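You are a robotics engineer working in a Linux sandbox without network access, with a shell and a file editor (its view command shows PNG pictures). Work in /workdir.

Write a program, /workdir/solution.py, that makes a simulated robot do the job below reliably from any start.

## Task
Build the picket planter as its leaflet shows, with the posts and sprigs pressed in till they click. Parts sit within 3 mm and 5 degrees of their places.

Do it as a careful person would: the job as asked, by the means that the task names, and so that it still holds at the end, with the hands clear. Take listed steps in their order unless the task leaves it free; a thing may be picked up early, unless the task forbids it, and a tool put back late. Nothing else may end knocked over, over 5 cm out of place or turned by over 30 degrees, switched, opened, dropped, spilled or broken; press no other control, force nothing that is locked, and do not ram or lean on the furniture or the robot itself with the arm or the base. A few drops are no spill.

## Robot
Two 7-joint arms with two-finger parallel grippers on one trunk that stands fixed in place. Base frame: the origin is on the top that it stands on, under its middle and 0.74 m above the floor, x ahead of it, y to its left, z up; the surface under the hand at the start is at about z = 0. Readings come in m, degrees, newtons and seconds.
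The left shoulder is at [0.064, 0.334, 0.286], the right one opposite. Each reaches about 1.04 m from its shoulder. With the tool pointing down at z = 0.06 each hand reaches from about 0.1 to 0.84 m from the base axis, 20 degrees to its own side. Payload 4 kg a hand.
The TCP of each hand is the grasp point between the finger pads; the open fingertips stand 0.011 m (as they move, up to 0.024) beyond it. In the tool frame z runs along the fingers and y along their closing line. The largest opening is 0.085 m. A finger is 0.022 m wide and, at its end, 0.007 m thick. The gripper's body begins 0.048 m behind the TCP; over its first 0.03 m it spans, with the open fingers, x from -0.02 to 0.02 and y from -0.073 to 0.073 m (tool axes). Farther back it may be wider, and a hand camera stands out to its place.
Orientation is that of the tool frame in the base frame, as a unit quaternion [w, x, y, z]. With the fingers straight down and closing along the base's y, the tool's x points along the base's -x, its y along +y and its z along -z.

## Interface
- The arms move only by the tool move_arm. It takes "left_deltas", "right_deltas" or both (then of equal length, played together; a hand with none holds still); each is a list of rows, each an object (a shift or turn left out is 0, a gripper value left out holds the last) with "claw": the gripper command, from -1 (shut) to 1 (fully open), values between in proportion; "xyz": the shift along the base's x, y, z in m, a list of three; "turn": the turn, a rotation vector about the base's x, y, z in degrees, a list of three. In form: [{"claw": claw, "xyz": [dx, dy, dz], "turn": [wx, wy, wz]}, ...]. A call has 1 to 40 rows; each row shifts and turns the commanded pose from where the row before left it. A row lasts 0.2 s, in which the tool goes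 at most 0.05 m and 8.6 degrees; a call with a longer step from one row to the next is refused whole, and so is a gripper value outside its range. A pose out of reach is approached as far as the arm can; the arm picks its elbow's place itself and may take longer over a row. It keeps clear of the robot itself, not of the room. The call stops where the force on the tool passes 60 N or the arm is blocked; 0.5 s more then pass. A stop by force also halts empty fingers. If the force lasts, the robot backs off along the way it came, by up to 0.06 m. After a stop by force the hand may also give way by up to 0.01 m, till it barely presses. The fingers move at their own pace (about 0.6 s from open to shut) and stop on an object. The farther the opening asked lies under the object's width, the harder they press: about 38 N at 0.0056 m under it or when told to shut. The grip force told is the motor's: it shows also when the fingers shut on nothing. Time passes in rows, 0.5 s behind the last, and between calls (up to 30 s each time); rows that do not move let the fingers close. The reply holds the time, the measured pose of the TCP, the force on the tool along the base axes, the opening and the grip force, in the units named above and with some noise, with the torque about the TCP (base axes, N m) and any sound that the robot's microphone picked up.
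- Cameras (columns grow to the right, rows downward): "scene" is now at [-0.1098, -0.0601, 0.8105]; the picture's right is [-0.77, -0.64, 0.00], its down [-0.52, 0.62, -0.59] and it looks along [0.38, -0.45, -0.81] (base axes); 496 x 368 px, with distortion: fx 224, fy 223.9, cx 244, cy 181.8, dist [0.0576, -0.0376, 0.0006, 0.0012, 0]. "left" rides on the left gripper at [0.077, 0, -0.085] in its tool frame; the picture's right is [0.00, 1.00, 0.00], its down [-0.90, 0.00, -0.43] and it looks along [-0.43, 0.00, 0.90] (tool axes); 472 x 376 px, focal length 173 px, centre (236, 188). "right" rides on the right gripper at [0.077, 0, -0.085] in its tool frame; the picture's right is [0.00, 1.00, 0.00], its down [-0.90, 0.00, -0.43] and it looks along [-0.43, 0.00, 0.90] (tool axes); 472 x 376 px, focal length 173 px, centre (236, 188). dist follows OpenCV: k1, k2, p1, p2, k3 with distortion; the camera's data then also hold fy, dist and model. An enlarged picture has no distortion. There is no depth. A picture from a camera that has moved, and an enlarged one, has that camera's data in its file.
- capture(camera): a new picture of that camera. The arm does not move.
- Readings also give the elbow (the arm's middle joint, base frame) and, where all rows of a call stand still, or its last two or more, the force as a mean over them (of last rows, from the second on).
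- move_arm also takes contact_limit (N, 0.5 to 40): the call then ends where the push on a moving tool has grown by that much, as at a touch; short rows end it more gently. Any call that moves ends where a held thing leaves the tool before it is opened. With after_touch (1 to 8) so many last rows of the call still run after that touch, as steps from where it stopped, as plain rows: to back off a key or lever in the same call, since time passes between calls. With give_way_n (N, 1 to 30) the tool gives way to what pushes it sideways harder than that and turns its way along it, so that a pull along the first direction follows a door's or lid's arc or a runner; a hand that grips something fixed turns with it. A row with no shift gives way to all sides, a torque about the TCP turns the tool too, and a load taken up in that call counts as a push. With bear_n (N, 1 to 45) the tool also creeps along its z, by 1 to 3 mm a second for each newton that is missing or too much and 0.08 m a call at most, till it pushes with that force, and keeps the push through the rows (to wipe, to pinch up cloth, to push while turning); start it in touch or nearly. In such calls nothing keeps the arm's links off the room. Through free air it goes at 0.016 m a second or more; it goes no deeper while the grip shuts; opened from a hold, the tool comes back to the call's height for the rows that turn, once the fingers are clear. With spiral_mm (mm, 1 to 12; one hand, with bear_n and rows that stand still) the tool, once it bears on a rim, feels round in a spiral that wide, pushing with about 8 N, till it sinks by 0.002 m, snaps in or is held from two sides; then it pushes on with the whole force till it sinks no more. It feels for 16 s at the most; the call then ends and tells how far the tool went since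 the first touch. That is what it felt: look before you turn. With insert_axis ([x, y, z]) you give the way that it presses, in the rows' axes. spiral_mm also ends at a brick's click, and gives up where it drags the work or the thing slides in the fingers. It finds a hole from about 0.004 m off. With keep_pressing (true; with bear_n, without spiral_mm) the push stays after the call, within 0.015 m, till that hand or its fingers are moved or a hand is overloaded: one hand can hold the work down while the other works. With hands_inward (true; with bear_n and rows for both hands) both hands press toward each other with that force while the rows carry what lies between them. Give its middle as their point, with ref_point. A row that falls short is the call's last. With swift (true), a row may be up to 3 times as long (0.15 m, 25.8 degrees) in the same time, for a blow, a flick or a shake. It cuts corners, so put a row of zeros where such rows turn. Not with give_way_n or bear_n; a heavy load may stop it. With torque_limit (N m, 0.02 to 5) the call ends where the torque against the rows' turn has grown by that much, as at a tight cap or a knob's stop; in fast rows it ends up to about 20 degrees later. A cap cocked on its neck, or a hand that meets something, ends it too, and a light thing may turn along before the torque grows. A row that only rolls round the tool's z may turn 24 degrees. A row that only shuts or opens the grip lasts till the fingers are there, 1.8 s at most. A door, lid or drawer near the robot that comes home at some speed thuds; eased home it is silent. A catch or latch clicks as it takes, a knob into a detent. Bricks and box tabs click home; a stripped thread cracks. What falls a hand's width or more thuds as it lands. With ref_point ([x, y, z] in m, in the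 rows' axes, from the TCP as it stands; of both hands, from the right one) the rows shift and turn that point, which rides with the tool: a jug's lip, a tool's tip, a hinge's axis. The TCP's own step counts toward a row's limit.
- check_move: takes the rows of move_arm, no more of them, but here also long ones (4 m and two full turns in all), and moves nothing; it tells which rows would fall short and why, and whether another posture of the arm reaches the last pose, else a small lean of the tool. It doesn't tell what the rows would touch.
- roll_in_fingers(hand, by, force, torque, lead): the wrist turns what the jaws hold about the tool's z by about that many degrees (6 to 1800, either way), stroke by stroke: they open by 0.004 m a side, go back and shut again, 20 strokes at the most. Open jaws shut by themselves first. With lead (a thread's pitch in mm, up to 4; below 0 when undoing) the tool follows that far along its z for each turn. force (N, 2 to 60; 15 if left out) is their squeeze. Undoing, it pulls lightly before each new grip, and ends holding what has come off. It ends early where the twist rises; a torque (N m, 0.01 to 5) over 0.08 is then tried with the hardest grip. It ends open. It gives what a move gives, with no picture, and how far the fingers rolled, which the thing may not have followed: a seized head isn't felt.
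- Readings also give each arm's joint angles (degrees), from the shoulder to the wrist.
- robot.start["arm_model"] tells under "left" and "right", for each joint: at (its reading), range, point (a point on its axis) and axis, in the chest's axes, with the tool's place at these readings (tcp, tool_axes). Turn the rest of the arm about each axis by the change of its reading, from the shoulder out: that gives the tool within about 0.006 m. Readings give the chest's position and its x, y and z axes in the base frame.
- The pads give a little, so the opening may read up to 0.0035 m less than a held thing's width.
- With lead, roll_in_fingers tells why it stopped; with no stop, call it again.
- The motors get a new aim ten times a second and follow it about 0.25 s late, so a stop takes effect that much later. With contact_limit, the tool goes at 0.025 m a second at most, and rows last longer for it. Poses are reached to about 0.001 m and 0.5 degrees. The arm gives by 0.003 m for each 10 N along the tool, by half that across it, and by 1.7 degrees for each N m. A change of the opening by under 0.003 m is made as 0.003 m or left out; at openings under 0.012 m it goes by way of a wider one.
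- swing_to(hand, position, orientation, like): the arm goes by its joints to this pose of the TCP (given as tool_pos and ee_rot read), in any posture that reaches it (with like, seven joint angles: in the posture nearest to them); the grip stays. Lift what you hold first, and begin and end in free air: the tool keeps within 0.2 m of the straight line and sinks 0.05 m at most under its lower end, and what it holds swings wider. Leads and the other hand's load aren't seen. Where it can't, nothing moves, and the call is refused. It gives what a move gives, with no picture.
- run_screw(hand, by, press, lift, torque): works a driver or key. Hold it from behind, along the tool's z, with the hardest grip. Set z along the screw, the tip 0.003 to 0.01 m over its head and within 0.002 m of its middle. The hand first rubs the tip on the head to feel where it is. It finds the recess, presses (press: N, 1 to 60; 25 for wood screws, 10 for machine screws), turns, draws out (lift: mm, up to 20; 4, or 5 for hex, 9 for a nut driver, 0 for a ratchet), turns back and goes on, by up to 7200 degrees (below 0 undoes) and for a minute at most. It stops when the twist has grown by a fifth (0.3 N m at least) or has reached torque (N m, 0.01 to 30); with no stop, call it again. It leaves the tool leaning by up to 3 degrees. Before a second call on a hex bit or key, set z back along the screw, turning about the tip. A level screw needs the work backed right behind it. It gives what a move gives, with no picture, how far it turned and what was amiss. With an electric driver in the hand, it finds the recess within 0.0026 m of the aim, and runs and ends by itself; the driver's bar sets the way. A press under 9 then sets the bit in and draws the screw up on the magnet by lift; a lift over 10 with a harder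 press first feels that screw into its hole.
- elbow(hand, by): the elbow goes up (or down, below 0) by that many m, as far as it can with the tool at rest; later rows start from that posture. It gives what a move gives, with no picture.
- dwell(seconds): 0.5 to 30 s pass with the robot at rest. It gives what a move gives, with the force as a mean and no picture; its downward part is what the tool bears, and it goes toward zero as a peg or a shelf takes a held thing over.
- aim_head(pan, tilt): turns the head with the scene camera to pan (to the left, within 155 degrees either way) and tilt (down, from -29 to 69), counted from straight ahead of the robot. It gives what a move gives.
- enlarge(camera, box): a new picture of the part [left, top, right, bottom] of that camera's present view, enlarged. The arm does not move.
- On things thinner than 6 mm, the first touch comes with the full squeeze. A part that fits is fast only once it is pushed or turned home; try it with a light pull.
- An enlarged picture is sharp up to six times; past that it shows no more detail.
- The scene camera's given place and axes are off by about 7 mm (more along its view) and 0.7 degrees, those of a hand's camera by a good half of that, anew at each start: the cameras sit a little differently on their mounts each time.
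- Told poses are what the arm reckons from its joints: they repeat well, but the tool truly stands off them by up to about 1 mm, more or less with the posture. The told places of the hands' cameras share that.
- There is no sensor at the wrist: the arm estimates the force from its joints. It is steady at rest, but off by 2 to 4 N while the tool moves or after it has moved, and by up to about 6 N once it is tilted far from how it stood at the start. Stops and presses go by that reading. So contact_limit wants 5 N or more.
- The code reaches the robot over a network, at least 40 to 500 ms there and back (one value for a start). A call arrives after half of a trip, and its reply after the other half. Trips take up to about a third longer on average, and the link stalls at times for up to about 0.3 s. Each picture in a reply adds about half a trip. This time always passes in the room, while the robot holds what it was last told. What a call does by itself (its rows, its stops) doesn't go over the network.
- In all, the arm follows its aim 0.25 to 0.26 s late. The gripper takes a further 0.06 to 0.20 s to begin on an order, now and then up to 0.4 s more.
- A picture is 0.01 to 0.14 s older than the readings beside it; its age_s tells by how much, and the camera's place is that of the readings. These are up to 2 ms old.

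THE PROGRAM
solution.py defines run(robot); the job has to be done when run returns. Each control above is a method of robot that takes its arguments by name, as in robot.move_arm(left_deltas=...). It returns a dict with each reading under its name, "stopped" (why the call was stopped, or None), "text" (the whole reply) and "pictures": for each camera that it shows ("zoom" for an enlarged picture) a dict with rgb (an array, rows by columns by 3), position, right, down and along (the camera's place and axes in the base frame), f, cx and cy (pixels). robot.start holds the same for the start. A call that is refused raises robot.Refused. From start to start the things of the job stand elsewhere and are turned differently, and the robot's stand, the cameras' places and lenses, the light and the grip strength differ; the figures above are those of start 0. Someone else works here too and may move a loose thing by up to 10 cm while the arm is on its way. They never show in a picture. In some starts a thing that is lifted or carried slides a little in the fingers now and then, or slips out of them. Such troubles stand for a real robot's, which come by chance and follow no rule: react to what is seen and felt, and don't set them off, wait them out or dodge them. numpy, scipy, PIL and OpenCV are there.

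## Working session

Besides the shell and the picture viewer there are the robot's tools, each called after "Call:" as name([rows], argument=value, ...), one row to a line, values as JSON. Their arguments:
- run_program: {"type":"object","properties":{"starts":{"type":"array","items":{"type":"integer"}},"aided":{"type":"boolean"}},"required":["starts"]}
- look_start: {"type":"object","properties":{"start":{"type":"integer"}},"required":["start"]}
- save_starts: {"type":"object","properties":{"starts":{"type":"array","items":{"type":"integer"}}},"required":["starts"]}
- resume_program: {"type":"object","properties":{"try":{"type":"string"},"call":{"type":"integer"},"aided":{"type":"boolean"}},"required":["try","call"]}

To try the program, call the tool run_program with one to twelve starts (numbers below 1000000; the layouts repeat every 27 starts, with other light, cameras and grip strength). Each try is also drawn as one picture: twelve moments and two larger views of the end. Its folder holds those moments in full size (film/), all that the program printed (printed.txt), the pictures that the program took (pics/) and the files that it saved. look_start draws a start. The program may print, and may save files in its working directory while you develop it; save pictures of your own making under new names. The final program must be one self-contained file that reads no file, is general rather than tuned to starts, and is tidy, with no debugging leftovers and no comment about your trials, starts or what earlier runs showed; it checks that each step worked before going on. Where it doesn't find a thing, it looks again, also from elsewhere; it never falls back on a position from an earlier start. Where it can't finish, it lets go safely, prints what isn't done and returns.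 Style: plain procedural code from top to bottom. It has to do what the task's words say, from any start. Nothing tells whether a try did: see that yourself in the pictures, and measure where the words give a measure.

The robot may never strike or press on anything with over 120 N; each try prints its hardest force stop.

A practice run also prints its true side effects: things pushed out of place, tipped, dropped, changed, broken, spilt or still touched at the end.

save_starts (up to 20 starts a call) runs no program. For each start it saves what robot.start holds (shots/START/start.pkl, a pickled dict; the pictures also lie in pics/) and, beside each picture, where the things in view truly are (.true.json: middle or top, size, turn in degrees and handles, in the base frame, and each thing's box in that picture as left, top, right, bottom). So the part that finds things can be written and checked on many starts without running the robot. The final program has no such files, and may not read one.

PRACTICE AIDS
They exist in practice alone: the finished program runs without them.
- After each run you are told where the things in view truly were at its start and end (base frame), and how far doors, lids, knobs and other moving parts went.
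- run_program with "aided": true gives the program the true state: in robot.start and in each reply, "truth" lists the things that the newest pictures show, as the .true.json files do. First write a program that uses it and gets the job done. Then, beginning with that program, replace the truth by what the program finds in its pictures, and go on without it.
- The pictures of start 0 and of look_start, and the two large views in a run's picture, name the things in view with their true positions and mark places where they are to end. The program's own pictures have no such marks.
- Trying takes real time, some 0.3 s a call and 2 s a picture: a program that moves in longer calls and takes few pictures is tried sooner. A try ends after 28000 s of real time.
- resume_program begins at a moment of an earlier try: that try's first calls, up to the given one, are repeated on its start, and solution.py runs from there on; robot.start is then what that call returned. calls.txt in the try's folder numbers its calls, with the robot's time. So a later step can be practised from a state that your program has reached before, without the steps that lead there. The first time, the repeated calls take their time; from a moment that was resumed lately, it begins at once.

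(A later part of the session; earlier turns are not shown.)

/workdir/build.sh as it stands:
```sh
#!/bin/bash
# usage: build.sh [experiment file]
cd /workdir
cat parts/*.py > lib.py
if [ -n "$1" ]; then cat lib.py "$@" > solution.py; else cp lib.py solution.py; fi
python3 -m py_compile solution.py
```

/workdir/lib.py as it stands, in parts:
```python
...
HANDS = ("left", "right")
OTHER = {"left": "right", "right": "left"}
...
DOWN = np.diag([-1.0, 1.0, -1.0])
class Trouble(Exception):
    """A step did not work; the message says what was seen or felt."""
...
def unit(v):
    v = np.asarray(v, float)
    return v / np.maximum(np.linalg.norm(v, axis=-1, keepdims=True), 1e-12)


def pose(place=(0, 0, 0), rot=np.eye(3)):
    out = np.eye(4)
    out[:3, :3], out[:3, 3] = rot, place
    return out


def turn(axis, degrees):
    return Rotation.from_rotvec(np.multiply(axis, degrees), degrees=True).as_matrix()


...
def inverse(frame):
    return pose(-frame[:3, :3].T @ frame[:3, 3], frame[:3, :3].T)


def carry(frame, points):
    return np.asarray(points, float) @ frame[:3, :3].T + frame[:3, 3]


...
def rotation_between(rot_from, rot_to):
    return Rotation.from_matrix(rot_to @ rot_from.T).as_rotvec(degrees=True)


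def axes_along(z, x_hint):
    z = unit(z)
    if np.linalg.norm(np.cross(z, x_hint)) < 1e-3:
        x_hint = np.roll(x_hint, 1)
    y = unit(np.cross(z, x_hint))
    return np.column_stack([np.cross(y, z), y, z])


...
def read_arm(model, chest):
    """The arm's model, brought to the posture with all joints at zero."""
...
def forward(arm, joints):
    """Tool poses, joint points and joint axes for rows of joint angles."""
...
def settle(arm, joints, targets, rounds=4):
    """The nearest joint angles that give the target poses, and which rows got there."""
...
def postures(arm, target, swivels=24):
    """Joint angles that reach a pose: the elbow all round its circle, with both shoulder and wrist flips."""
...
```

```bash
cd /workdir; cat > parts/20_clear.py <<'E'

# ---------------------------------------------------------------- keeping clear
# A solid is (frame, half sizes, radius): a box with rounded edges. The robot is a set of balls (x, y, z, radius).

LINK_BALLS = [(1, 3, share, 0.06) for share in (0.22, 0.38, 0.54, 0.7, 0.85)] + [(3, 5, 0, 0.072)] \
    + [(3, 5, share, 0.054) for share in (0.2, 0.4, 0.6, 0.8)] + [(3, 5, 1, 0.062)]
UPPER_ARM = 5
WRIST_BALLS = np.array([[0, 0, -0.255, 0.054], [0, 0, -0.21, 0.047], [0, 0, -0.17, 0.047], [0, 0, -0.135, 0.047],
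                        [0, 0, -0.1, 0.046], [0.055, 0.027, -0.15, 0.028], [0.055, -0.027, -0.15, 0.028],
                        [0.077, 0, -0.09, 0.028], [-0.045, 0, -0.105, 0.034]])
JOINT_LEVERS = np.array([0.7, 0.8, 0.45, 0.6, 0.3, 0.4, 0.1])
FULL_OPENING = 0.085


def box(frame, half, radius=0.0):
    return frame, np.array(half, float), radius


def slab(low, high):
    return box(pose(np.add(low, high) / 2), np.subtract(high, low) / 2)


def rod(start, end, radius):
    span = np.subtract(end, start)
    return box(pose(np.add(start, end) / 2, axes_along(span + 1e-9, X)), (0, 0, np.linalg.norm(span) / 2), radius)


def gaps(balls, solids):
    """Distance from each ball to the nearest solid; below zero where they overlap."""
    nearest = np.full(balls.shape[:-1], 9.0)
    for frame, half, radius in solids:
        beyond = np.abs((balls[..., :3] - frame[:3, 3]) @ frame[:3, :3]) - half
        outside = np.maximum(beyond, 0)
        inside = np.minimum(np.maximum(np.maximum(beyond[..., 0], beyond[..., 1]), beyond[..., 2]), 0)
        nearest = np.minimum(nearest, np.sqrt(np.einsum("...i,...i", outside, outside)) + inside - radius)
    return nearest - balls[..., 3]


def fingertip(opening):
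    """How far the fingertips stand beyond the TCP."""
    return 0.0245 - 0.0135 * (opening / FULL_OPENING) ** 2.3


def finger_balls(opening):
    """The fingers and their linkage, in the tool frame."""
    half, tip = opening / 2, fingertip(opening)
    balls = [(x, half + 0.0036, tip - z, 0.0036) for x in (-0.0078, 0, 0.0078) for z in (0.0036, 0.011, 0.019)]
    balls += [(x, half + 0.007, tip - z, 0.007) for x in (-0.006, 0.006) for z in (0.026, 0.034)]
    pivot, knuckle = np.array([half + 0.012, tip - 0.04]), np.array([0.054 + 0.2 * half, -0.055 + 0.3 * half])
    balls += [(x, *(pivot + share * ([0.013, -0.07] - pivot)), 0.008) for x in (-0.012, 0.012) for share in (0, 0.3)]
    balls += [(0, *(pivot + share * (knuckle - pivot)), 0.014) for share in (0.35, 0.7, 1)]
    balls += [(0, 0.015, -0.07, 0.024), (0, 0.042, -0.07, 0.018)]
    return np.vstack([balls, np.multiply(balls, [1, -1, 1, 1])])


def rough_finger_balls(opening):
    half = opening / 2
    return np.array([(0, side * y, z, r) for side in (-1, 1) for y, z, r in
                     ((half + 0.004, 0.006, 0.02), (half + 0.014, -0.022, 0.026), (0.04, -0.055, 0.034))])


def place_balls(frames, balls):
    """Balls given in a frame, for one frame or a stack of them."""
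    places = balls[:, :3] @ np.swapaxes(frames[..., :3, :3], -1, -2) + frames[..., None, :3, 3]
    return np.concatenate([places, np.broadcast_to(balls[:, 3:], places.shape[:-1] + (1,))], -1)


def arm_balls(arm, joints, tool_balls):
    tool, points, _ = forward(arm, joints)
    links = np.stack([np.column_stack([points[:, a] + share * (points[:, b] - points[:, a]), np.full(len(tool), r)])
                      for a, b, share, r in LINK_BALLS], 1)
    return np.concatenate([links, place_balls(tool, np.vstack([WRIST_BALLS, tool_balls]))], 1)


def column(arm):
    x, y, z = arm["points"][0, 0], arm["points"][0, 1], arm["points"][1, 2]
    return [rod((x, y, 0), (x, y, z - 0.07), 0.05), rod((x, y, z - 0.03), (x, y, z), 0.068)]


def arm_gaps(arm, joints, tool_balls, solids):
    """For each posture, the arm's least distance to the solids and to itself."""
    balls = arm_balls(arm, joints, tool_balls)
    upper, hand = balls[:, :UPPER_ARM - 1], balls[:, len(LINK_BALLS):]
    own = np.linalg.norm(upper[:, :, None, :3] - hand[:, None, :, :3], axis=-1) - upper[:, :, None, 3] - hand[:, None, :, 3]
    return np.min([gaps(balls, solids).min(1), gaps(balls[:, UPPER_ARM:], column(arm)).min(1), own.min((1, 2))], 0)


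def arm_solids(arm, joints, tool_balls):
    """An arm at rest, as an obstacle."""
    balls = arm_balls(arm, np.array([joints]), tool_balls)[0]
    links = [rod(balls[0, :3], balls[UPPER_ARM, :3], 0.06), rod(balls[UPPER_ARM, :3], balls[len(LINK_BALLS) - 1, :3], 0.054)]
    rest = np.vstack([balls[UPPER_ARM], balls[len(LINK_BALLS) - 1:]])
    return column(arm) + links + [box(pose(b[:3]), (0, 0, 0), b[3]) for b in rest]


def joint_line(start, end, spacing=0.025):
    count = int(np.radians(np.abs(end - start)) @ JOINT_LEVERS / spacing) + 2
    return np.linspace(start, end, count)


def find_way(arm, start, goal, tool_balls, solids, rng, wanted=0.025):
    """Postures that lead from start to goal in clear, straight joint moves; None if no way is found."""
    ends = np.array([start, goal])
    end_gaps = np.minimum(arm_gaps(arm, ends, tool_balls, solids) - 0.003, wanted)

    def passable(joints):
        away = np.radians(np.abs(joints[:, None] - ends)) @ JOINT_LEVERS
        return arm_gaps(arm, joints, tool_balls, solids) >= np.minimum(end_gaps + 0.06 * away, wanted).min(1)

    def free(a, b):
        line = joint_line(a, b)
        return passable(line[2::5]).all() and passable(line).all() if len(line) > 12 else passable(line).all()

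    def reach_out(tree, target):
        nodes = np.array([node for node, _ in tree])
        near = int(np.argmin(np.abs(nodes - target) @ JOINT_LEVERS))
        line = joint_line(nodes[near], target)[:70]
        blocked = np.flatnonzero(~passable(line))
        last = len(line) - 1 if len(blocked) == 0 else blocked[0] - 2
        if last < 1:
            return False
        tree.append((line[last], near))
        return np.allclose(line[last], target)

    def branch(tree):
        way, index = [], len(tree) - 1
        while index is not None:
            way.append(tree[index][0])
            index = tree[index][1]
        return way

    if free(start, goal):
        return [goal]
    trees = [[(start, None)], [(goal, None)]]
    for attempt in range(700):
        grown, other = trees[attempt % 2], trees[1 - attempt % 2]
        spread = 12 + 0.15 * attempt
        target = start + rng.uniform(0, 1, 7) * (goal - start) + rng.normal(0, spread, 7)
        size = len(grown)
        reach_out(grown, np.clip(target, arm["low"] + 8, arm["high"] - 8))
        if len(grown) == size:
            continue
        while True:
            size = len(other)
            if reach_out(other, grown[-1][0]):
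                return shorten(branch(trees[0])[::-1] + branch(trees[1])[1:], free, rng)[1:]
            if len(other) == size:
                break
    return None


def shorten(way, free, rng):
    for _ in range(12):
        if len(way) > 2:
            k = int(rng.integers(1, len(way) - 1))
            middle = (way[k - 1] + way[k + 1]) / 2
            if free(way[k - 1], way[k + 1]):
                del way[k]
            elif free(way[k - 1], (way[k] + middle) / 2) and free((way[k] + middle) / 2, way[k + 1]):
                way[k] = (way[k] + middle) / 2
    return way


def tool_line(start, end, spacing=0.02, degrees=5):
    """Tool poses on the straight way from start to end, without the start."""
    shift, spin = end[:3, 3] - start[:3, 3], rotation_between(start[:3, :3], end[:3, :3])
    count = max(1, int(np.ceil(np.linalg.norm(shift) / spacing)), int(np.ceil(np.linalg.norm(spin) / degrees)))
    return [pose(start[:3, 3] + shift * k / count, turn(spin, k / count) @ start[:3, :3]) for k in range(1, count + 1)]


def rate_postures(arm, poses, solids, tool_balls=np.empty((0, 4))):
    """Postures at the first pose from which the tool can go straight through the others, best first.

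    Gives the postures and their merits: 1 where there is ample room to joint limits and obstacles all the way."""
    joints = postures(arm, poses[0])
    first, merit = joints, np.ones(len(joints))
    for target in [poses[0]] + [p for a, b in zip(poses, poses[1:]) for p in tool_line(a, b, 0.045, 12)]:
        if len(joints) == 0:
            break
        before = joints
        joints, reached = settle(arm, joints, target, 3)
        bent = np.minimum((joints[:, 3] - 10) / 15, (arm["high"][3] - joints[:, 3] - 1) / 6)
        limits = np.minimum(joints - arm["low"], arm["high"] - joints)[:, [0, 1, 2, 4, 5, 6]].min(1)
        merit = np.min([merit, bent, (limits - 3) / 12, arm_gaps(arm, joints, tool_balls, solids) / 0.03], 0)
        keep = reached & (merit > 0) & (np.abs(joints - before).max(1) < 30)
        first, joints, merit = first[keep], joints[keep], merit[keep]
    elbows = forward(arm, first)[1][:, 3, 2]
    merit = merit - 0.6 * (0.71 - elbows)
    order = np.argsort(-merit)
    return first[order], merit[order]

E
cat > parts/30_move.py <<'E'

# ---------------------------------------------------------------- moving

def command(job, control, **arguments):
    """Calls one of the robot's controls and keeps its readings."""
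    reply = getattr(job["robot"], control)(**arguments)
    job["readings"].update({key: value for key, value in reply.items() if key.startswith(HANDS)})
    return reply


def tool_pose(job, hand):
    w, x, y, z = job["readings"][hand + "_ee_rot"]
    return pose(job["readings"][hand + "_tool_pos"], Rotation.from_quat([x, y, z, w]).as_matrix())


def joint_angles(job, hand):
    return np.array(job["readings"][hand + "_joint angles"], float)


def opening(job, hand):
    return job["readings"][hand + "_opening"]


def carried_balls(job, hand):
    """The fingers and what they hold, roughly, in the tool frame."""
    balls = rough_finger_balls(opening(job, hand))
    held = job["held"][hand]
    return balls if held is None else np.vstack([balls, place_balls(held["grip"], part_balls(held["kind"]))])


def other_arm(job, hand):
    other = OTHER[hand]
    return arm_solids(job["arms"][other], joint_angles(job, other), carried_balls(job, other))


def swing_once(job, hand, joints):
    target = forward(job["arms"][hand], joints[None])[0][0]
    x, y, z, w = Rotation.from_matrix(target[:3, :3]).as_quat().tolist()
    reply = command(job, "swing_to", hand=hand, position=target[:3, 3].tolist(), orientation=[w, x, y, z], like=joints.tolist())
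    job["aim"][hand] = tool_pose(job, hand) if reply["stopped"] else target
    if reply["stopped"]:
        raise Trouble(f"the {hand} arm was stopped on its way: {reply['stopped']}")


def swing_pieces(arm, start, end):
    """Splits a joint move so that the tool stays near the straight line in each piece."""
    places = forward(arm, np.linspace(start, end, 11))[0][:, :3, 3]
    stray = np.linalg.norm(places - np.linspace(places[0], places[-1], 11), axis=1).max()
    if stray < 0.12 and places[:, 2].min() > min(places[0, 2], places[-1, 2]) - 0.03:
        return [end]
    middle = (start + end) / 2
    return swing_pieces(arm, start, middle) + swing_pieces(arm, middle, end)


def swing(job, hand, goals):
    """Takes the arm, on a clear way, to the first of these postures that it can get to."""
    arm, solids = job["arms"][hand], obstacles(job) + other_arm(job, hand)
    for goal in goals:
        way = find_way(arm, joint_angles(job, hand), goal, carried_balls(job, hand), solids, job["rng"])
        if way is None:
            continue
        try:
            for corner in way:
                for joints in swing_pieces(arm, joint_angles(job, hand), corner):
                    swing_once(job, hand, joints)
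            return
        except job["robot"].Refused as refusal:
            print('   swing refused', hand, refusal, joint_angles(job, hand), joints.round(1))  # DEBUG
            continue
    raise Trouble(f"the {hand} arm found no clear way")


def ranked_postures(job, hand, poses, solids=None):
    """Postures for going through the poses, the best and nearest first."""
    if solids is None:
        solids = obstacles(job) + other_arm(job, hand)
    joints, merit = rate_postures(job["arms"][hand], poses, solids)
    order = np.argsort(np.abs(joints - joint_angles(job, hand)).sum(1) / 1500 - merit)
    return joints[order], merit[order]


def go_to(job, hand, poses, solids=None):
    """Swings to the first pose, in a posture that suits the poses after it."""
    joints, _ = ranked_postures(job, hand, poses, solids)
    swing(job, hand, joints[:5])


def glide(job, hand, target, step=0.03, claw=None, **options):
    """Moves the tool straight to a pose."""
    start = job["aim"][hand]
    count = min(40, len(tool_line(start, target, step, 6)))
    row = {"xyz": ((target[:3, 3] - start[:3, 3]) / count).tolist(),
           "turn": (rotation_between(start[:3, :3], target[:3, :3]) / count).tolist()}
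    if claw is not None:
        row["claw"] = claw
    reply = command(job, "move_arm", **{hand + "_deltas": [row] * count}, **options)
    job["aim"][hand] = tool_pose(job, hand) if reply["stopped"] else target
    return reply


def claw_for(width):
    return float(np.clip(2 * width / FULL_OPENING - 1, -1, 1))


def set_fingers(job, hand, width):
    return command(job, "move_arm", **{hand + "_deltas": [{"claw": claw_for(width)}]})

E
cat > parts/40_cam.py <<'E'

# ---------------------------------------------------------------- cameras
# A view is a picture with its camera: "frame" (x right, y down, z along; in the base frame), f, cx, cy and rgb.

PICTURE = np.array([472, 376])
HAND_F = 172.7
CAMERA_MOUNT = pose((0.077, 0, -0.085), turn(Y, -25.5) @ np.column_stack([Y, -X, Z]))


def camera_frame(job, hand, tool):
    return tool @ CAMERA_MOUNT @ job["mount_error"][hand]


def make_view(job, camera, picture):
    rot = Rotation.from_matrix(np.column_stack([picture["right"], picture["down"], picture["along"]])).as_matrix()
    told = pose(picture["position"], rot)
    return {"camera": camera, "told": told, "frame": told @ job["mount_error"][camera], "rgb": picture["rgb"],
            "f": picture["f"], "cx": picture["cx"], "cy": picture["cy"]}


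def project(view, points):
    local = (np.asarray(points) - view["frame"][:3, 3]) @ view["frame"][:3, :3]
    return view["f"] * local[..., :2] / np.maximum(local[..., 2:], 1e-3) + [view["cx"], view["cy"]]


def sight(view, pixels):
    """Unit directions from the camera through the pixels."""
    flat = (np.asarray(pixels, float) - [view["cx"], view["cy"]]) / view["f"]
    return unit(np.concatenate([flat, np.ones(flat.shape[:-1] + (1,))], -1) @ view["frame"][:3, :3].T)


def at_height(view, pixels, height):
    rays, eye = sight(view, pixels), view["frame"][:3, 3]
    return eye + rays * ((height - eye[2]) / np.minimum(rays[..., 2], -1e-3))[..., None]


def enlarged(job, camera, low, high):
    bounds = [int(v) for v in (*np.floor(low), *np.ceil(high))]
    return make_view(job, camera, command(job, "enlarge", camera=camera, box=bounds)["pictures"]["zoom"])


def close_up(job, hand, points, border=0.012):
    """An enlarged picture from a hand's camera that holds these points."""
    wide = {"frame": camera_frame(job, hand, tool_pose(job, hand)), "f": HAND_F, "cx": PICTURE[0] / 2, "cy": PICTURE[1] / 2}
    pixels = np.clip(project(wide, points), 0, PICTURE)
    pad = HAND_F * border / np.linalg.norm(np.mean(points, 0) - wide["frame"][:3, 3])
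    size = PICTURE * np.clip(((np.ptp(pixels, axis=0) + 2 * pad) / PICTURE).max(), 1 / 6, 0.99)
    low = np.clip((pixels.min(0) + pixels.max(0) - size) / 2, 0, PICTURE - size)
    return enlarged(job, hand, low, low + size)

E
cat > exp/base.py <<'E'

import pickle
def obstacles(job):
    return job['solids']
def new_job(robot):
    st=robot.start
    job={'robot':robot,'readings':{k:v for k,v in st.items() if k.startswith(HANDS)},'held':{h:None for h in HANDS},
         'rng':np.random.default_rng(0),'mount_error':{c:np.eye(4) for c in ('left','right','scene')}}
    job['arms']={h:read_arm(st['arm_model'][h],np.array([0,0,0.2858])) for h in HANDS}
    job['aim']={h:tool_pose(job,h) for h in HANDS}
    base=[t for t in st['truth'] if t['name']=='planter base'][0]
    wall=min(t['centre'][1] for t in st['truth'])-0.08
    job['solids']=[slab((-1,-2,-1),(2,2,0.0)),slab((0.08,-2,0),(2,2,0.11)),slab((0.57,-2,0),(2,2,0.32)),slab((0.73,-2,0),(2,2,2)),slab((-2,-3,-1),(2,wall,2)),
        rod((0.03,0,0.05),(-0.13,0,0.8),0.035),rod((-0.12,0,0.8),(-0.12,0,0.8),0.11)]
    return job
def aim_camera(eye,target,x_hint,row=-15):
    """Tool pose whose camera is at eye and sees target that many degrees off its middle row."""
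    along=unit(np.subtract(target,eye))
    R=axes_along(along,x_hint)   # x = toward picture top
    cam=pose(eye,R@np.column_stack([Y,-X,Z])@turn(X,row))
    return cam@inverse(CAMERA_MOUNT)
def state(job,h):
    r=job['readings']; return '%s %s %s op %.4f gf %.0f F %s'%(h,r[h+'_tool_pos'],r[h+'_joint angles'],r[h+'_opening'],r[h+'_grasp_force'],r[h+'_contact_force'])
E
cat > exp/e3.py <<'E'

def run(robot):
    job=new_job(robot); V=[]
    print(inverse(tool_pose(job,'left'))@make_view(job,'left',robot.start['pictures']['left'])['frame'],CAMERA_MOUNT)
    go_to(job,'right',[pose([0.38,-0.36,0.30],DOWN)]); print(state(job,'right'))
    go_to(job,'left',[aim_camera([0.38,0.1,0.36],[0.38,-0.4,0.36],-Z,0)]); print(state(job,'left'))
    def shot():
        T=tool_pose(job,'right')
        v=close_up(job,'left',carry(T,[[0,0,0.03],[0,0,-0.2]])); v['tool']=T; v['op']=opening(job,'right'); V.append(v)
    shot()
    glide(job,'right',pose([0.38,-0.36,0.30],turn(Z,90)@DOWN)); shot()
    set_fingers(job,'right',0.03); shot()
    set_fingers(job,'right',0.006); shot()
    V.append(make_view(job,'left',robot.capture(camera='left')['pictures']['left']))
    go_to(job,'left',[aim_camera([0.15,0.2,0.35],[0.0,-0.1,0.3],-Z,0)]); print(state(job,'left'))
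    V.append(make_view(job,'left',robot.capture(camera='left')['pictures']['left']))
    pickle.dump(V,open('views.pkl','wb'))
E
./build.sh exp/base.py exp/e3.py
```

```text
(no output)
```

Call:
run_program(starts=[0], aided=true)

```text
start 0: the program ran to its end; ended at 23 s after 12 calls; force stops 0; side effects: none; picture: runs/010_start0/film.png
truly, at the start (base frame, m): planter base middle [0.22, -0.368, 0.026], turned -88.0 degrees; fence panel middle [0.177, -0.16, 0.053], turned -92.0 degrees; fence panel middle [0.227, -0.162, 0.053], turned -92.0 degrees; fence panel middle [0.277, -0.163, 0.053], turned -92.0 degrees; fence panel middle [0.327, -0.165, 0.053], turned -92.0 degrees; corner post middle [0.124, -0.095, 0.058], turned -92.0 degrees; corner post middle [0.122, -0.137, 0.058], turned -92.0 degrees; corner post middle [0.121, -0.179, 0.058], turned -92.0 degrees; corner post middle [0.12, -0.221, 0.058], turned -92.0 degrees; tall mandarin sprig middle [0.426, -0.255, 0.017], turned 169.0 degrees; blossom sprig middle [0.24, -0.643, 0.018], turned 85.0 degrees; blossom sprig middle [0.035, -0.521, 0.018], turned -148.0 degrees; short mandarin sprig middle [0.373, -0.368, 0.025], turned -14.0 degrees; short mandarin sprig middle [0.374, -0.663, 0.025], turned 57.0 degrees; short mandarin sprig middle [0.458, -0.57, 0.025], turned -17.0 degrees; short mandarin sprig middle [0.465, -0.361, 0.025], turned -48.0 degrees
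truly, at the end (base frame, m): planter base middle [0.22, -0.368, 0.026], turned -88.0 degrees; fence panel middle [0.177, -0.16, 0.053], turned -92.0 degrees; fence panel middle [0.227, -0.162, 0.053], turned -92.0 degrees; fence panel middle [0.277, -0.163, 0.053], turned -92.0 degrees; fence panel middle [0.327, -0.165, 0.053], turned -92.0 degrees; corner post middle [0.124, -0.095, 0.058], turned -92.0 degrees; corner post middle [0.122, -0.137, 0.058], turned -92.0 degrees; corner post middle [0.121, -0.179, 0.058], turned -92.0 degrees; corner post middle [0.12, -0.221, 0.058], turned -92.0 degrees; tall mandarin sprig middle [0.426, -0.255, 0.017], turned 169.0 degrees; blossom sprig middle [0.24, -0.643, 0.018], turned 85.0 degrees; blossom sprig middle [0.035, -0.521, 0.018], turned -148.0 degrees; short mandarin sprig middle [0.373, -0.368, 0.025], turned -14.0 degrees; short mandarin sprig middle [0.374, -0.663, 0.025], turned 57.0 degrees; short mandarin sprig middle [0.458, -0.57, 0.025], turned -17.0 degrees; short mandarin sprig middle [0.465, -0.361, 0.025], turned -48.0 degrees
[[-2.25568862e-03 -9.03008169e-01 -4.29617455e-01  7.77292219e-02]
 [ 9.99997456e-01 -2.04344491e-03 -9.55350935e-04  7.11258444e-04]
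 [-1.52099023e-05 -4.29618517e-01  9.03010481e-01 -8.43556292e-02]
 [ 0.00000000e+00  0.00000000e+00  0.00000000e+00  1.00000000e+00]] [[ 0.         -0.90258528 -0.4305111   0.077     ]
 [ 1.          0.          0.          0.        ]
 [ 0.         -0.4305111   0.90258528 -0.085     ]
 [ 0.          0.          0.          1.        ]]
right [0.3794, -0.36, 0.3004] [71.0, 19.4, 99.5, 106.7, -19.7, 77.3, -146.6] op 0.0852 gf 0 F [-1.0, -0.3, -1.9]
left [0.3801, -0.0096, 0.393] [55.6, 11.3, 53.2, 116.4, -77.4, 78.7, -58.7] op 0.0852 gf 0 F [-3.9, -1.7, -4.2]
left [0.0987, 0.0988, 0.366] [36.2, -20.4, 24.3, 136.3, -46.7, 81.8, -62.5] op 0.0852 gf 0 F [-0.8, -1.6, -4.1]
```

```bash
cd /workdir; ls runs/010_start0; cat > t_grip.py <<'E'
from lib import *
import pickle
V=pickle.load(open('runs/010_start0/views.pkl','rb'))
ims=[]
for v in V[:4]:
    im=cv2.resize(v['rgb'][:,:,::-1],None,fx=2,fy=2,interpolation=cv2.INTER_CUBIC)
    im=(255*(im/255.)**0.6).astype('u1')
    for b in place_balls(v['tool'],np.vstack([WRIST_BALLS,finger_balls(v['op'])])):
        p=project(v,b[:3])*2; r=2*v['f']*b[3]/np.linalg.norm(b[:3]-v['frame'][:3,3])
        cv2.circle(im,tuple(int(x) for x in p),int(r),(0,0,255),1)
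    ims.append(im[:,230:720])
cv2.imwrite('v/a.png',np.hstack(ims))
ims=[]
for v in V[4:]:
    im=cv2.resize(v['rgb'][:,:,::-1],None,fx=2,fy=2,interpolation=cv2.INTER_CUBIC)
    ims.append(im)
v=V[5]
for z in np.arange(0,0.8,0.1):
    for x in np.arange(-0.2,0.15,0.05):
        p=project(v,[x,0,z])*2
        cv2.circle(ims[1],tuple(int(x) for x in p),2,(0,0,255) if abs(x)>1e-6 else (0,255,0),-1)
arm=read_arm(pickle.load(open('shots/0/start.pkl','rb'))['arm_model']['right'],np.array([0,0,.2858]))
for b in arm_balls(arm,np.array([[71.0, 19.4, 99.5, 106.7, -19.7, 77.3, -146.6]]),np.empty((0,4)))[0][:0]:
    pass
cv2.imwrite('v/b.png',np.hstack(ims))
E
python3 t_grip.py
```

```text
calls.txt
film
film.png
pics
printed.txt
solution.py
views.pkl
```

View /workdir/v/a.png

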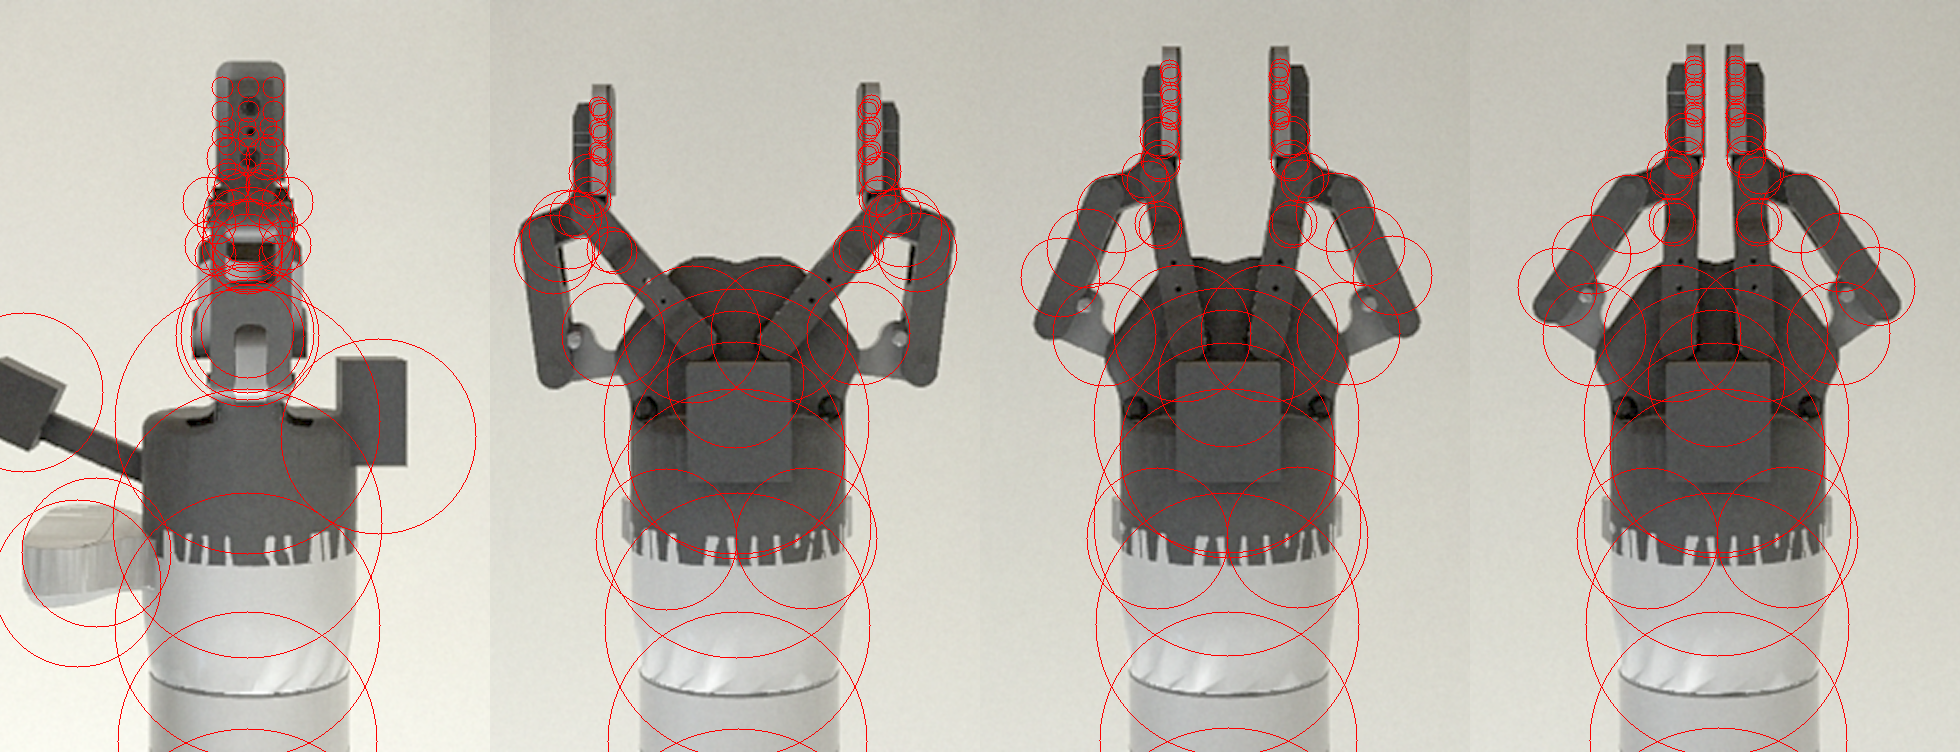

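View /workdir/v/b.png

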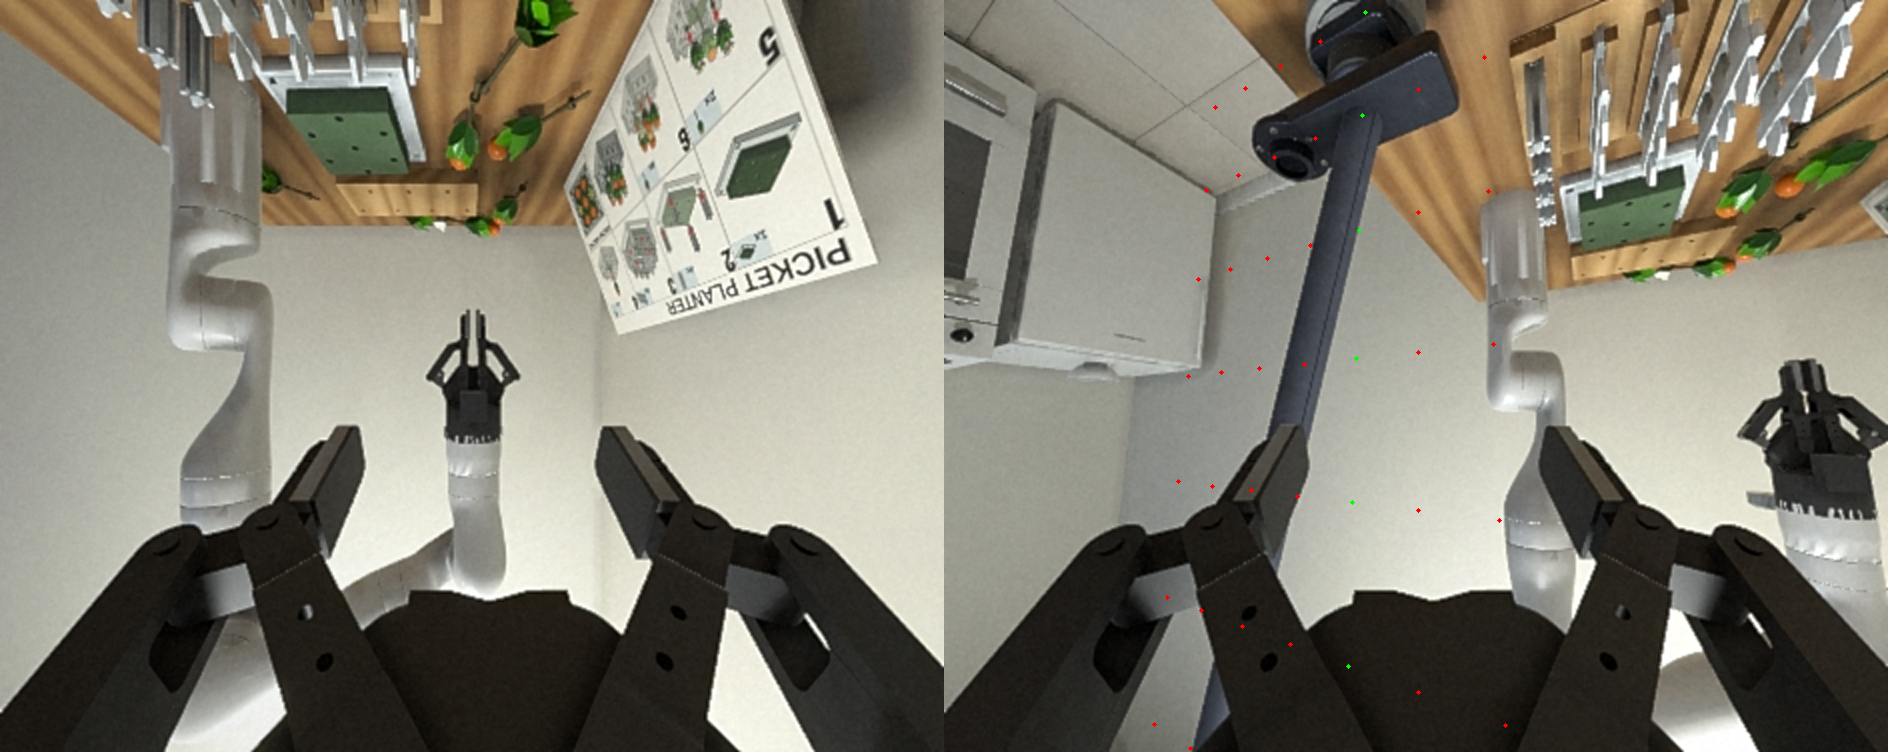

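```bash
cd /workdir; python3 - <<'E'
s=open('parts/20_clear.py').read()
a=s.index('def finger_balls'); b=s.index('def rough_finger_balls')
s=s[:a]+'''def finger_balls(opening):
    """The fingers and their linkage, in the tool frame."""
    half, tip = opening / 2, fingertip(opening)
    balls = [(x, half + 0.0035, tip - 0.0035, 0.0036) for x in (-0.0076, 0, 0.0076)]
    balls += [(x, half + 0.0065, tip - z, 0.0068) for x in (-0.0046, 0.0046) for z in (0.012, 0.02, 0.028, 0.036)]
    pivot, palm = np.array([half + 0.008, tip - 0.043]), np.array([0.013, -0.075])
    balls += [(x, *(pivot + share * (palm - pivot)), 0.008) for x in (-0.011, 0, 0.011) for share in (0, 0.2, 0.4)]
    joint, knuckle = np.array([half + 0.026, tip - 0.051]), np.array([0.056 + 0.2 * half, -0.066 - 0.5 * half])
    balls += [(x, *(joint + share * (knuckle - joint)), 0.009) for x in (-0.006, 0.006) for share in (0, 0.33, 0.67, 1)]
    balls += [(0, 0.015, -0.068, 0.023)]
    return np.vstack([balls, np.multiply(balls, [1, -1, 1, 1])])


'''+s[b:]
s=s.replace("((half + 0.004, 0.006, 0.02), (half + 0.014, -0.022, 0.026), (0.04, -0.055, 0.034))","((half + 0.004, 0.006, 0.02), (half + 0.016, -0.025, 0.026), (0.042, -0.065, 0.032))")
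s=s.replace("[0.055, 0.027, -0.15, 0.028], [0.055, -0.027, -0.15, 0.028]","[0.055, 0.025, -0.153, 0.028], [0.055, -0.025, -0.153, 0.028]").replace("[0.077, 0, -0.09, 0.028], [-0.045, 0, -0.105, 0.034]","[0.077, 0, -0.098, 0.024], [-0.04, 0, -0.103, 0.032]")
s=s.replace("[0, 0, -0.255, 0.054], [0, 0, -0.21, 0.047], [0, 0, -0.17, 0.047], [0, 0, -0.135, 0.047],\n                        [0, 0, -0.1, 0.046]","[0, 0, -0.255, 0.052], [0, 0, -0.21, 0.044], [0, 0, -0.17, 0.043], [0, 0, -0.135, 0.043],\n                        [0, 0, -0.1, 0.043]")
open('parts/20_clear.py','w').write(s)
s=open('parts/40_cam.py').read()
s=s.replace('''    return {"camera": camera, "told": told, "frame": told @ job["mount_error"][camera], "rgb": picture["rgb"],
            "f": picture["f"], "cx": picture["cx"], "cy": picture["cy"]}
''','''    rgb, f, cx, cy = picture["rgb"], picture["f"], picture["cx"], picture["cy"]
    if "dist" in picture:
        lens, plain = (np.array([[f, 0, cx], [0, fy, cy], [0, 0, 1]]) for fy in (picture["fy"], f))
        rgb = cv2.undistort(rgb, lens, np.array(picture["dist"]), None, plain)
    return {"camera": camera, "told": told, "frame": told @ job["mount_error"][camera], "rgb": rgb, "f": f, "cx": cx, "cy": cy}
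''')
s+='''
def sample(image, pixels, outside=0):
    """Values of an image at (sub)pixel places."""
    flat = np.clip(np.asarray(pixels, np.float32).reshape(-1, 2), -9, 9999)
    grid = np.zeros((len(flat) // 1000 + 1, 1000, 2), np.float32)
    grid.reshape(-1, 2)[:len(flat)] = flat
    values = cv2.remap(image, grid, None, cv2.INTER_LINEAR, borderValue=(outside,) * 4)
    return values.reshape(-1, *image.shape[2:])[:len(flat)].reshape(*np.shape(pixels)[:-1], *image.shape[2:])


def tints(rgb, blur=0.8):
    """Red over green, green over blue (both as logarithms) and brightness."""
    red, green, blue = np.moveaxis(np.log(cv2.GaussianBlur(rgb.astype(np.float32), (0, 0), blur) + 6), -1, 0)
    return red - green, green - blue, (red + green + blue) / 3

'''
open('parts/40_cam.py','w').write(s)
E
./build.sh; cat > t_room.py <<'E'
from lib import *
import pickle,json
job={'mount_error':{c:np.eye(4) for c in ('left','right','scene')}}
ims=[]
for s in range(27):
    d=pickle.load(open(f'shots/{s}/start.pkl','rb'))
    v=make_view(job,'scene',d['pictures']['scene'])
    xs,ys=np.arange(0.9,-0.2,-0.005),np.arange(0.3,-1.05,-0.005)
    G=np.stack([*np.meshgrid(xs,ys,indexing='ij'),np.zeros((len(xs),len(ys)))],-1)
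    im=sample(v['rgb'],project(v,G))
    rg,gb,br=tints(im)
    wood=(rg>0.17)&(gb>0.25)&(rg<0.6)
    wood=ndimage.binary_opening(wood,np.ones((3,3)))
    cnt=wood.sum(0); edge=ys[np.flatnonzero(cnt>8).max()]
    b=[t for t in json.load(open(f'shots/{s}/pics/000_scene.true.json'))['things'] if t['name']=='planter base']
    print(s,round(edge,3),np.median(rg[wood]).round(2),np.median(gb[wood]).round(2),np.median(rg[~wood&(br>4)]).round(2),np.median(gb[~wood&(br>4)]).round(2), b[0]['centre'] if b else None)
    im=im[:,:,::-1].copy(); im[wood]=im[wood]//2+np.array([0,0,100],'u1')
    cv2.line(im,(0,60),(300,60),(255,0,0),1)
    ims.append(im)
ims.append(ims[-1]*0)
cv2.imwrite('v/a.png',np.vstack([np.hstack(ims[i:i+7]) for i in range(0,28,7)]))
E
python3 t_room.py
```

```text
0 -0.755 0.24 0.4 0.01 0.08 [0.22, -0.368, 0.026]
1 -0.84 0.28 0.42 0.05 0.1 [0.23, -0.48, 0.026]
2 -0.875 0.21 0.39 -0.03 0.07 [0.228, -0.511, 0.026]
3 -0.695 0.24 0.38 -0.0 0.07 [0.248, -0.341, 0.026]
4 -0.73 0.2 0.36 -0.05 0.04 [0.218, -0.36, 0.026]
5 -0.835 0.25 0.36 0.01 0.05 [0.23, -0.48, 0.026]
6 -0.505 0.24 0.36 0.02 0.08 [0.279, -0.121, 0.026]
7 -0.48 0.27 0.39 0.03 0.09 [0.271, -0.115, 0.026]
8 -0.77 0.23 0.34 -0.01 0.03 [0.305, -0.442, 0.026]
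9 -0.46 0.24 0.32 -0.01 0.0 [0.241, -0.115, 0.026]
10 -0.79 0.22 0.34 -0.02 0.03 [0.265, -0.425, 0.026]
11 -0.795 0.24 0.38 0.01 0.08 [0.308, -0.419, 0.026]
12 -0.865 0.21 0.33 -0.03 0.03 [0.28, -0.53, 0.026]
13 -0.42 0.25 0.34 0.01 0.03 [0.172, -0.068, 0.026]
14 -0.495 0.28 0.42 0.05 0.13 [0.299, -0.118, 0.026]
15 -0.86 0.28 0.41 0.04 0.1 [0.298, -0.515, 0.026]
16 -0.455 0.24 0.35 -0.0 0.04 [0.273, -0.151, 0.026]
17 -0.74 0.24 0.34 -0.0 0.03 [0.23, -0.38, 0.026]
18 -0.725 0.27 0.41 0.04 0.1 [0.245, -0.365, 0.026]
19 -0.71 0.25 0.36 0.0 0.04 [0.217, -0.367, 0.026]
20 -0.485 0.24 0.37 0.01 0.07 [0.318, -0.104, 0.026]
21 -0.68 0.22 0.35 -0.02 0.03 [0.238, -0.316, 0.026]
22 -0.885 0.26 0.38 0.02 0.07 [0.28, -0.53, 0.026]
23 -0.67 0.28 0.41 0.04 0.1 [0.249, -0.323, 0.026]
24 -0.89 0.2 0.34 -0.04 0.03 [0.24, -0.529, 0.026]
25 -0.465 0.23 0.35 -0.01 0.03 [0.28, -0.13, 0.026]
26 -0.675 0.3 0.4 0.07 0.09 [0.275, -0.319, 0.026]
```

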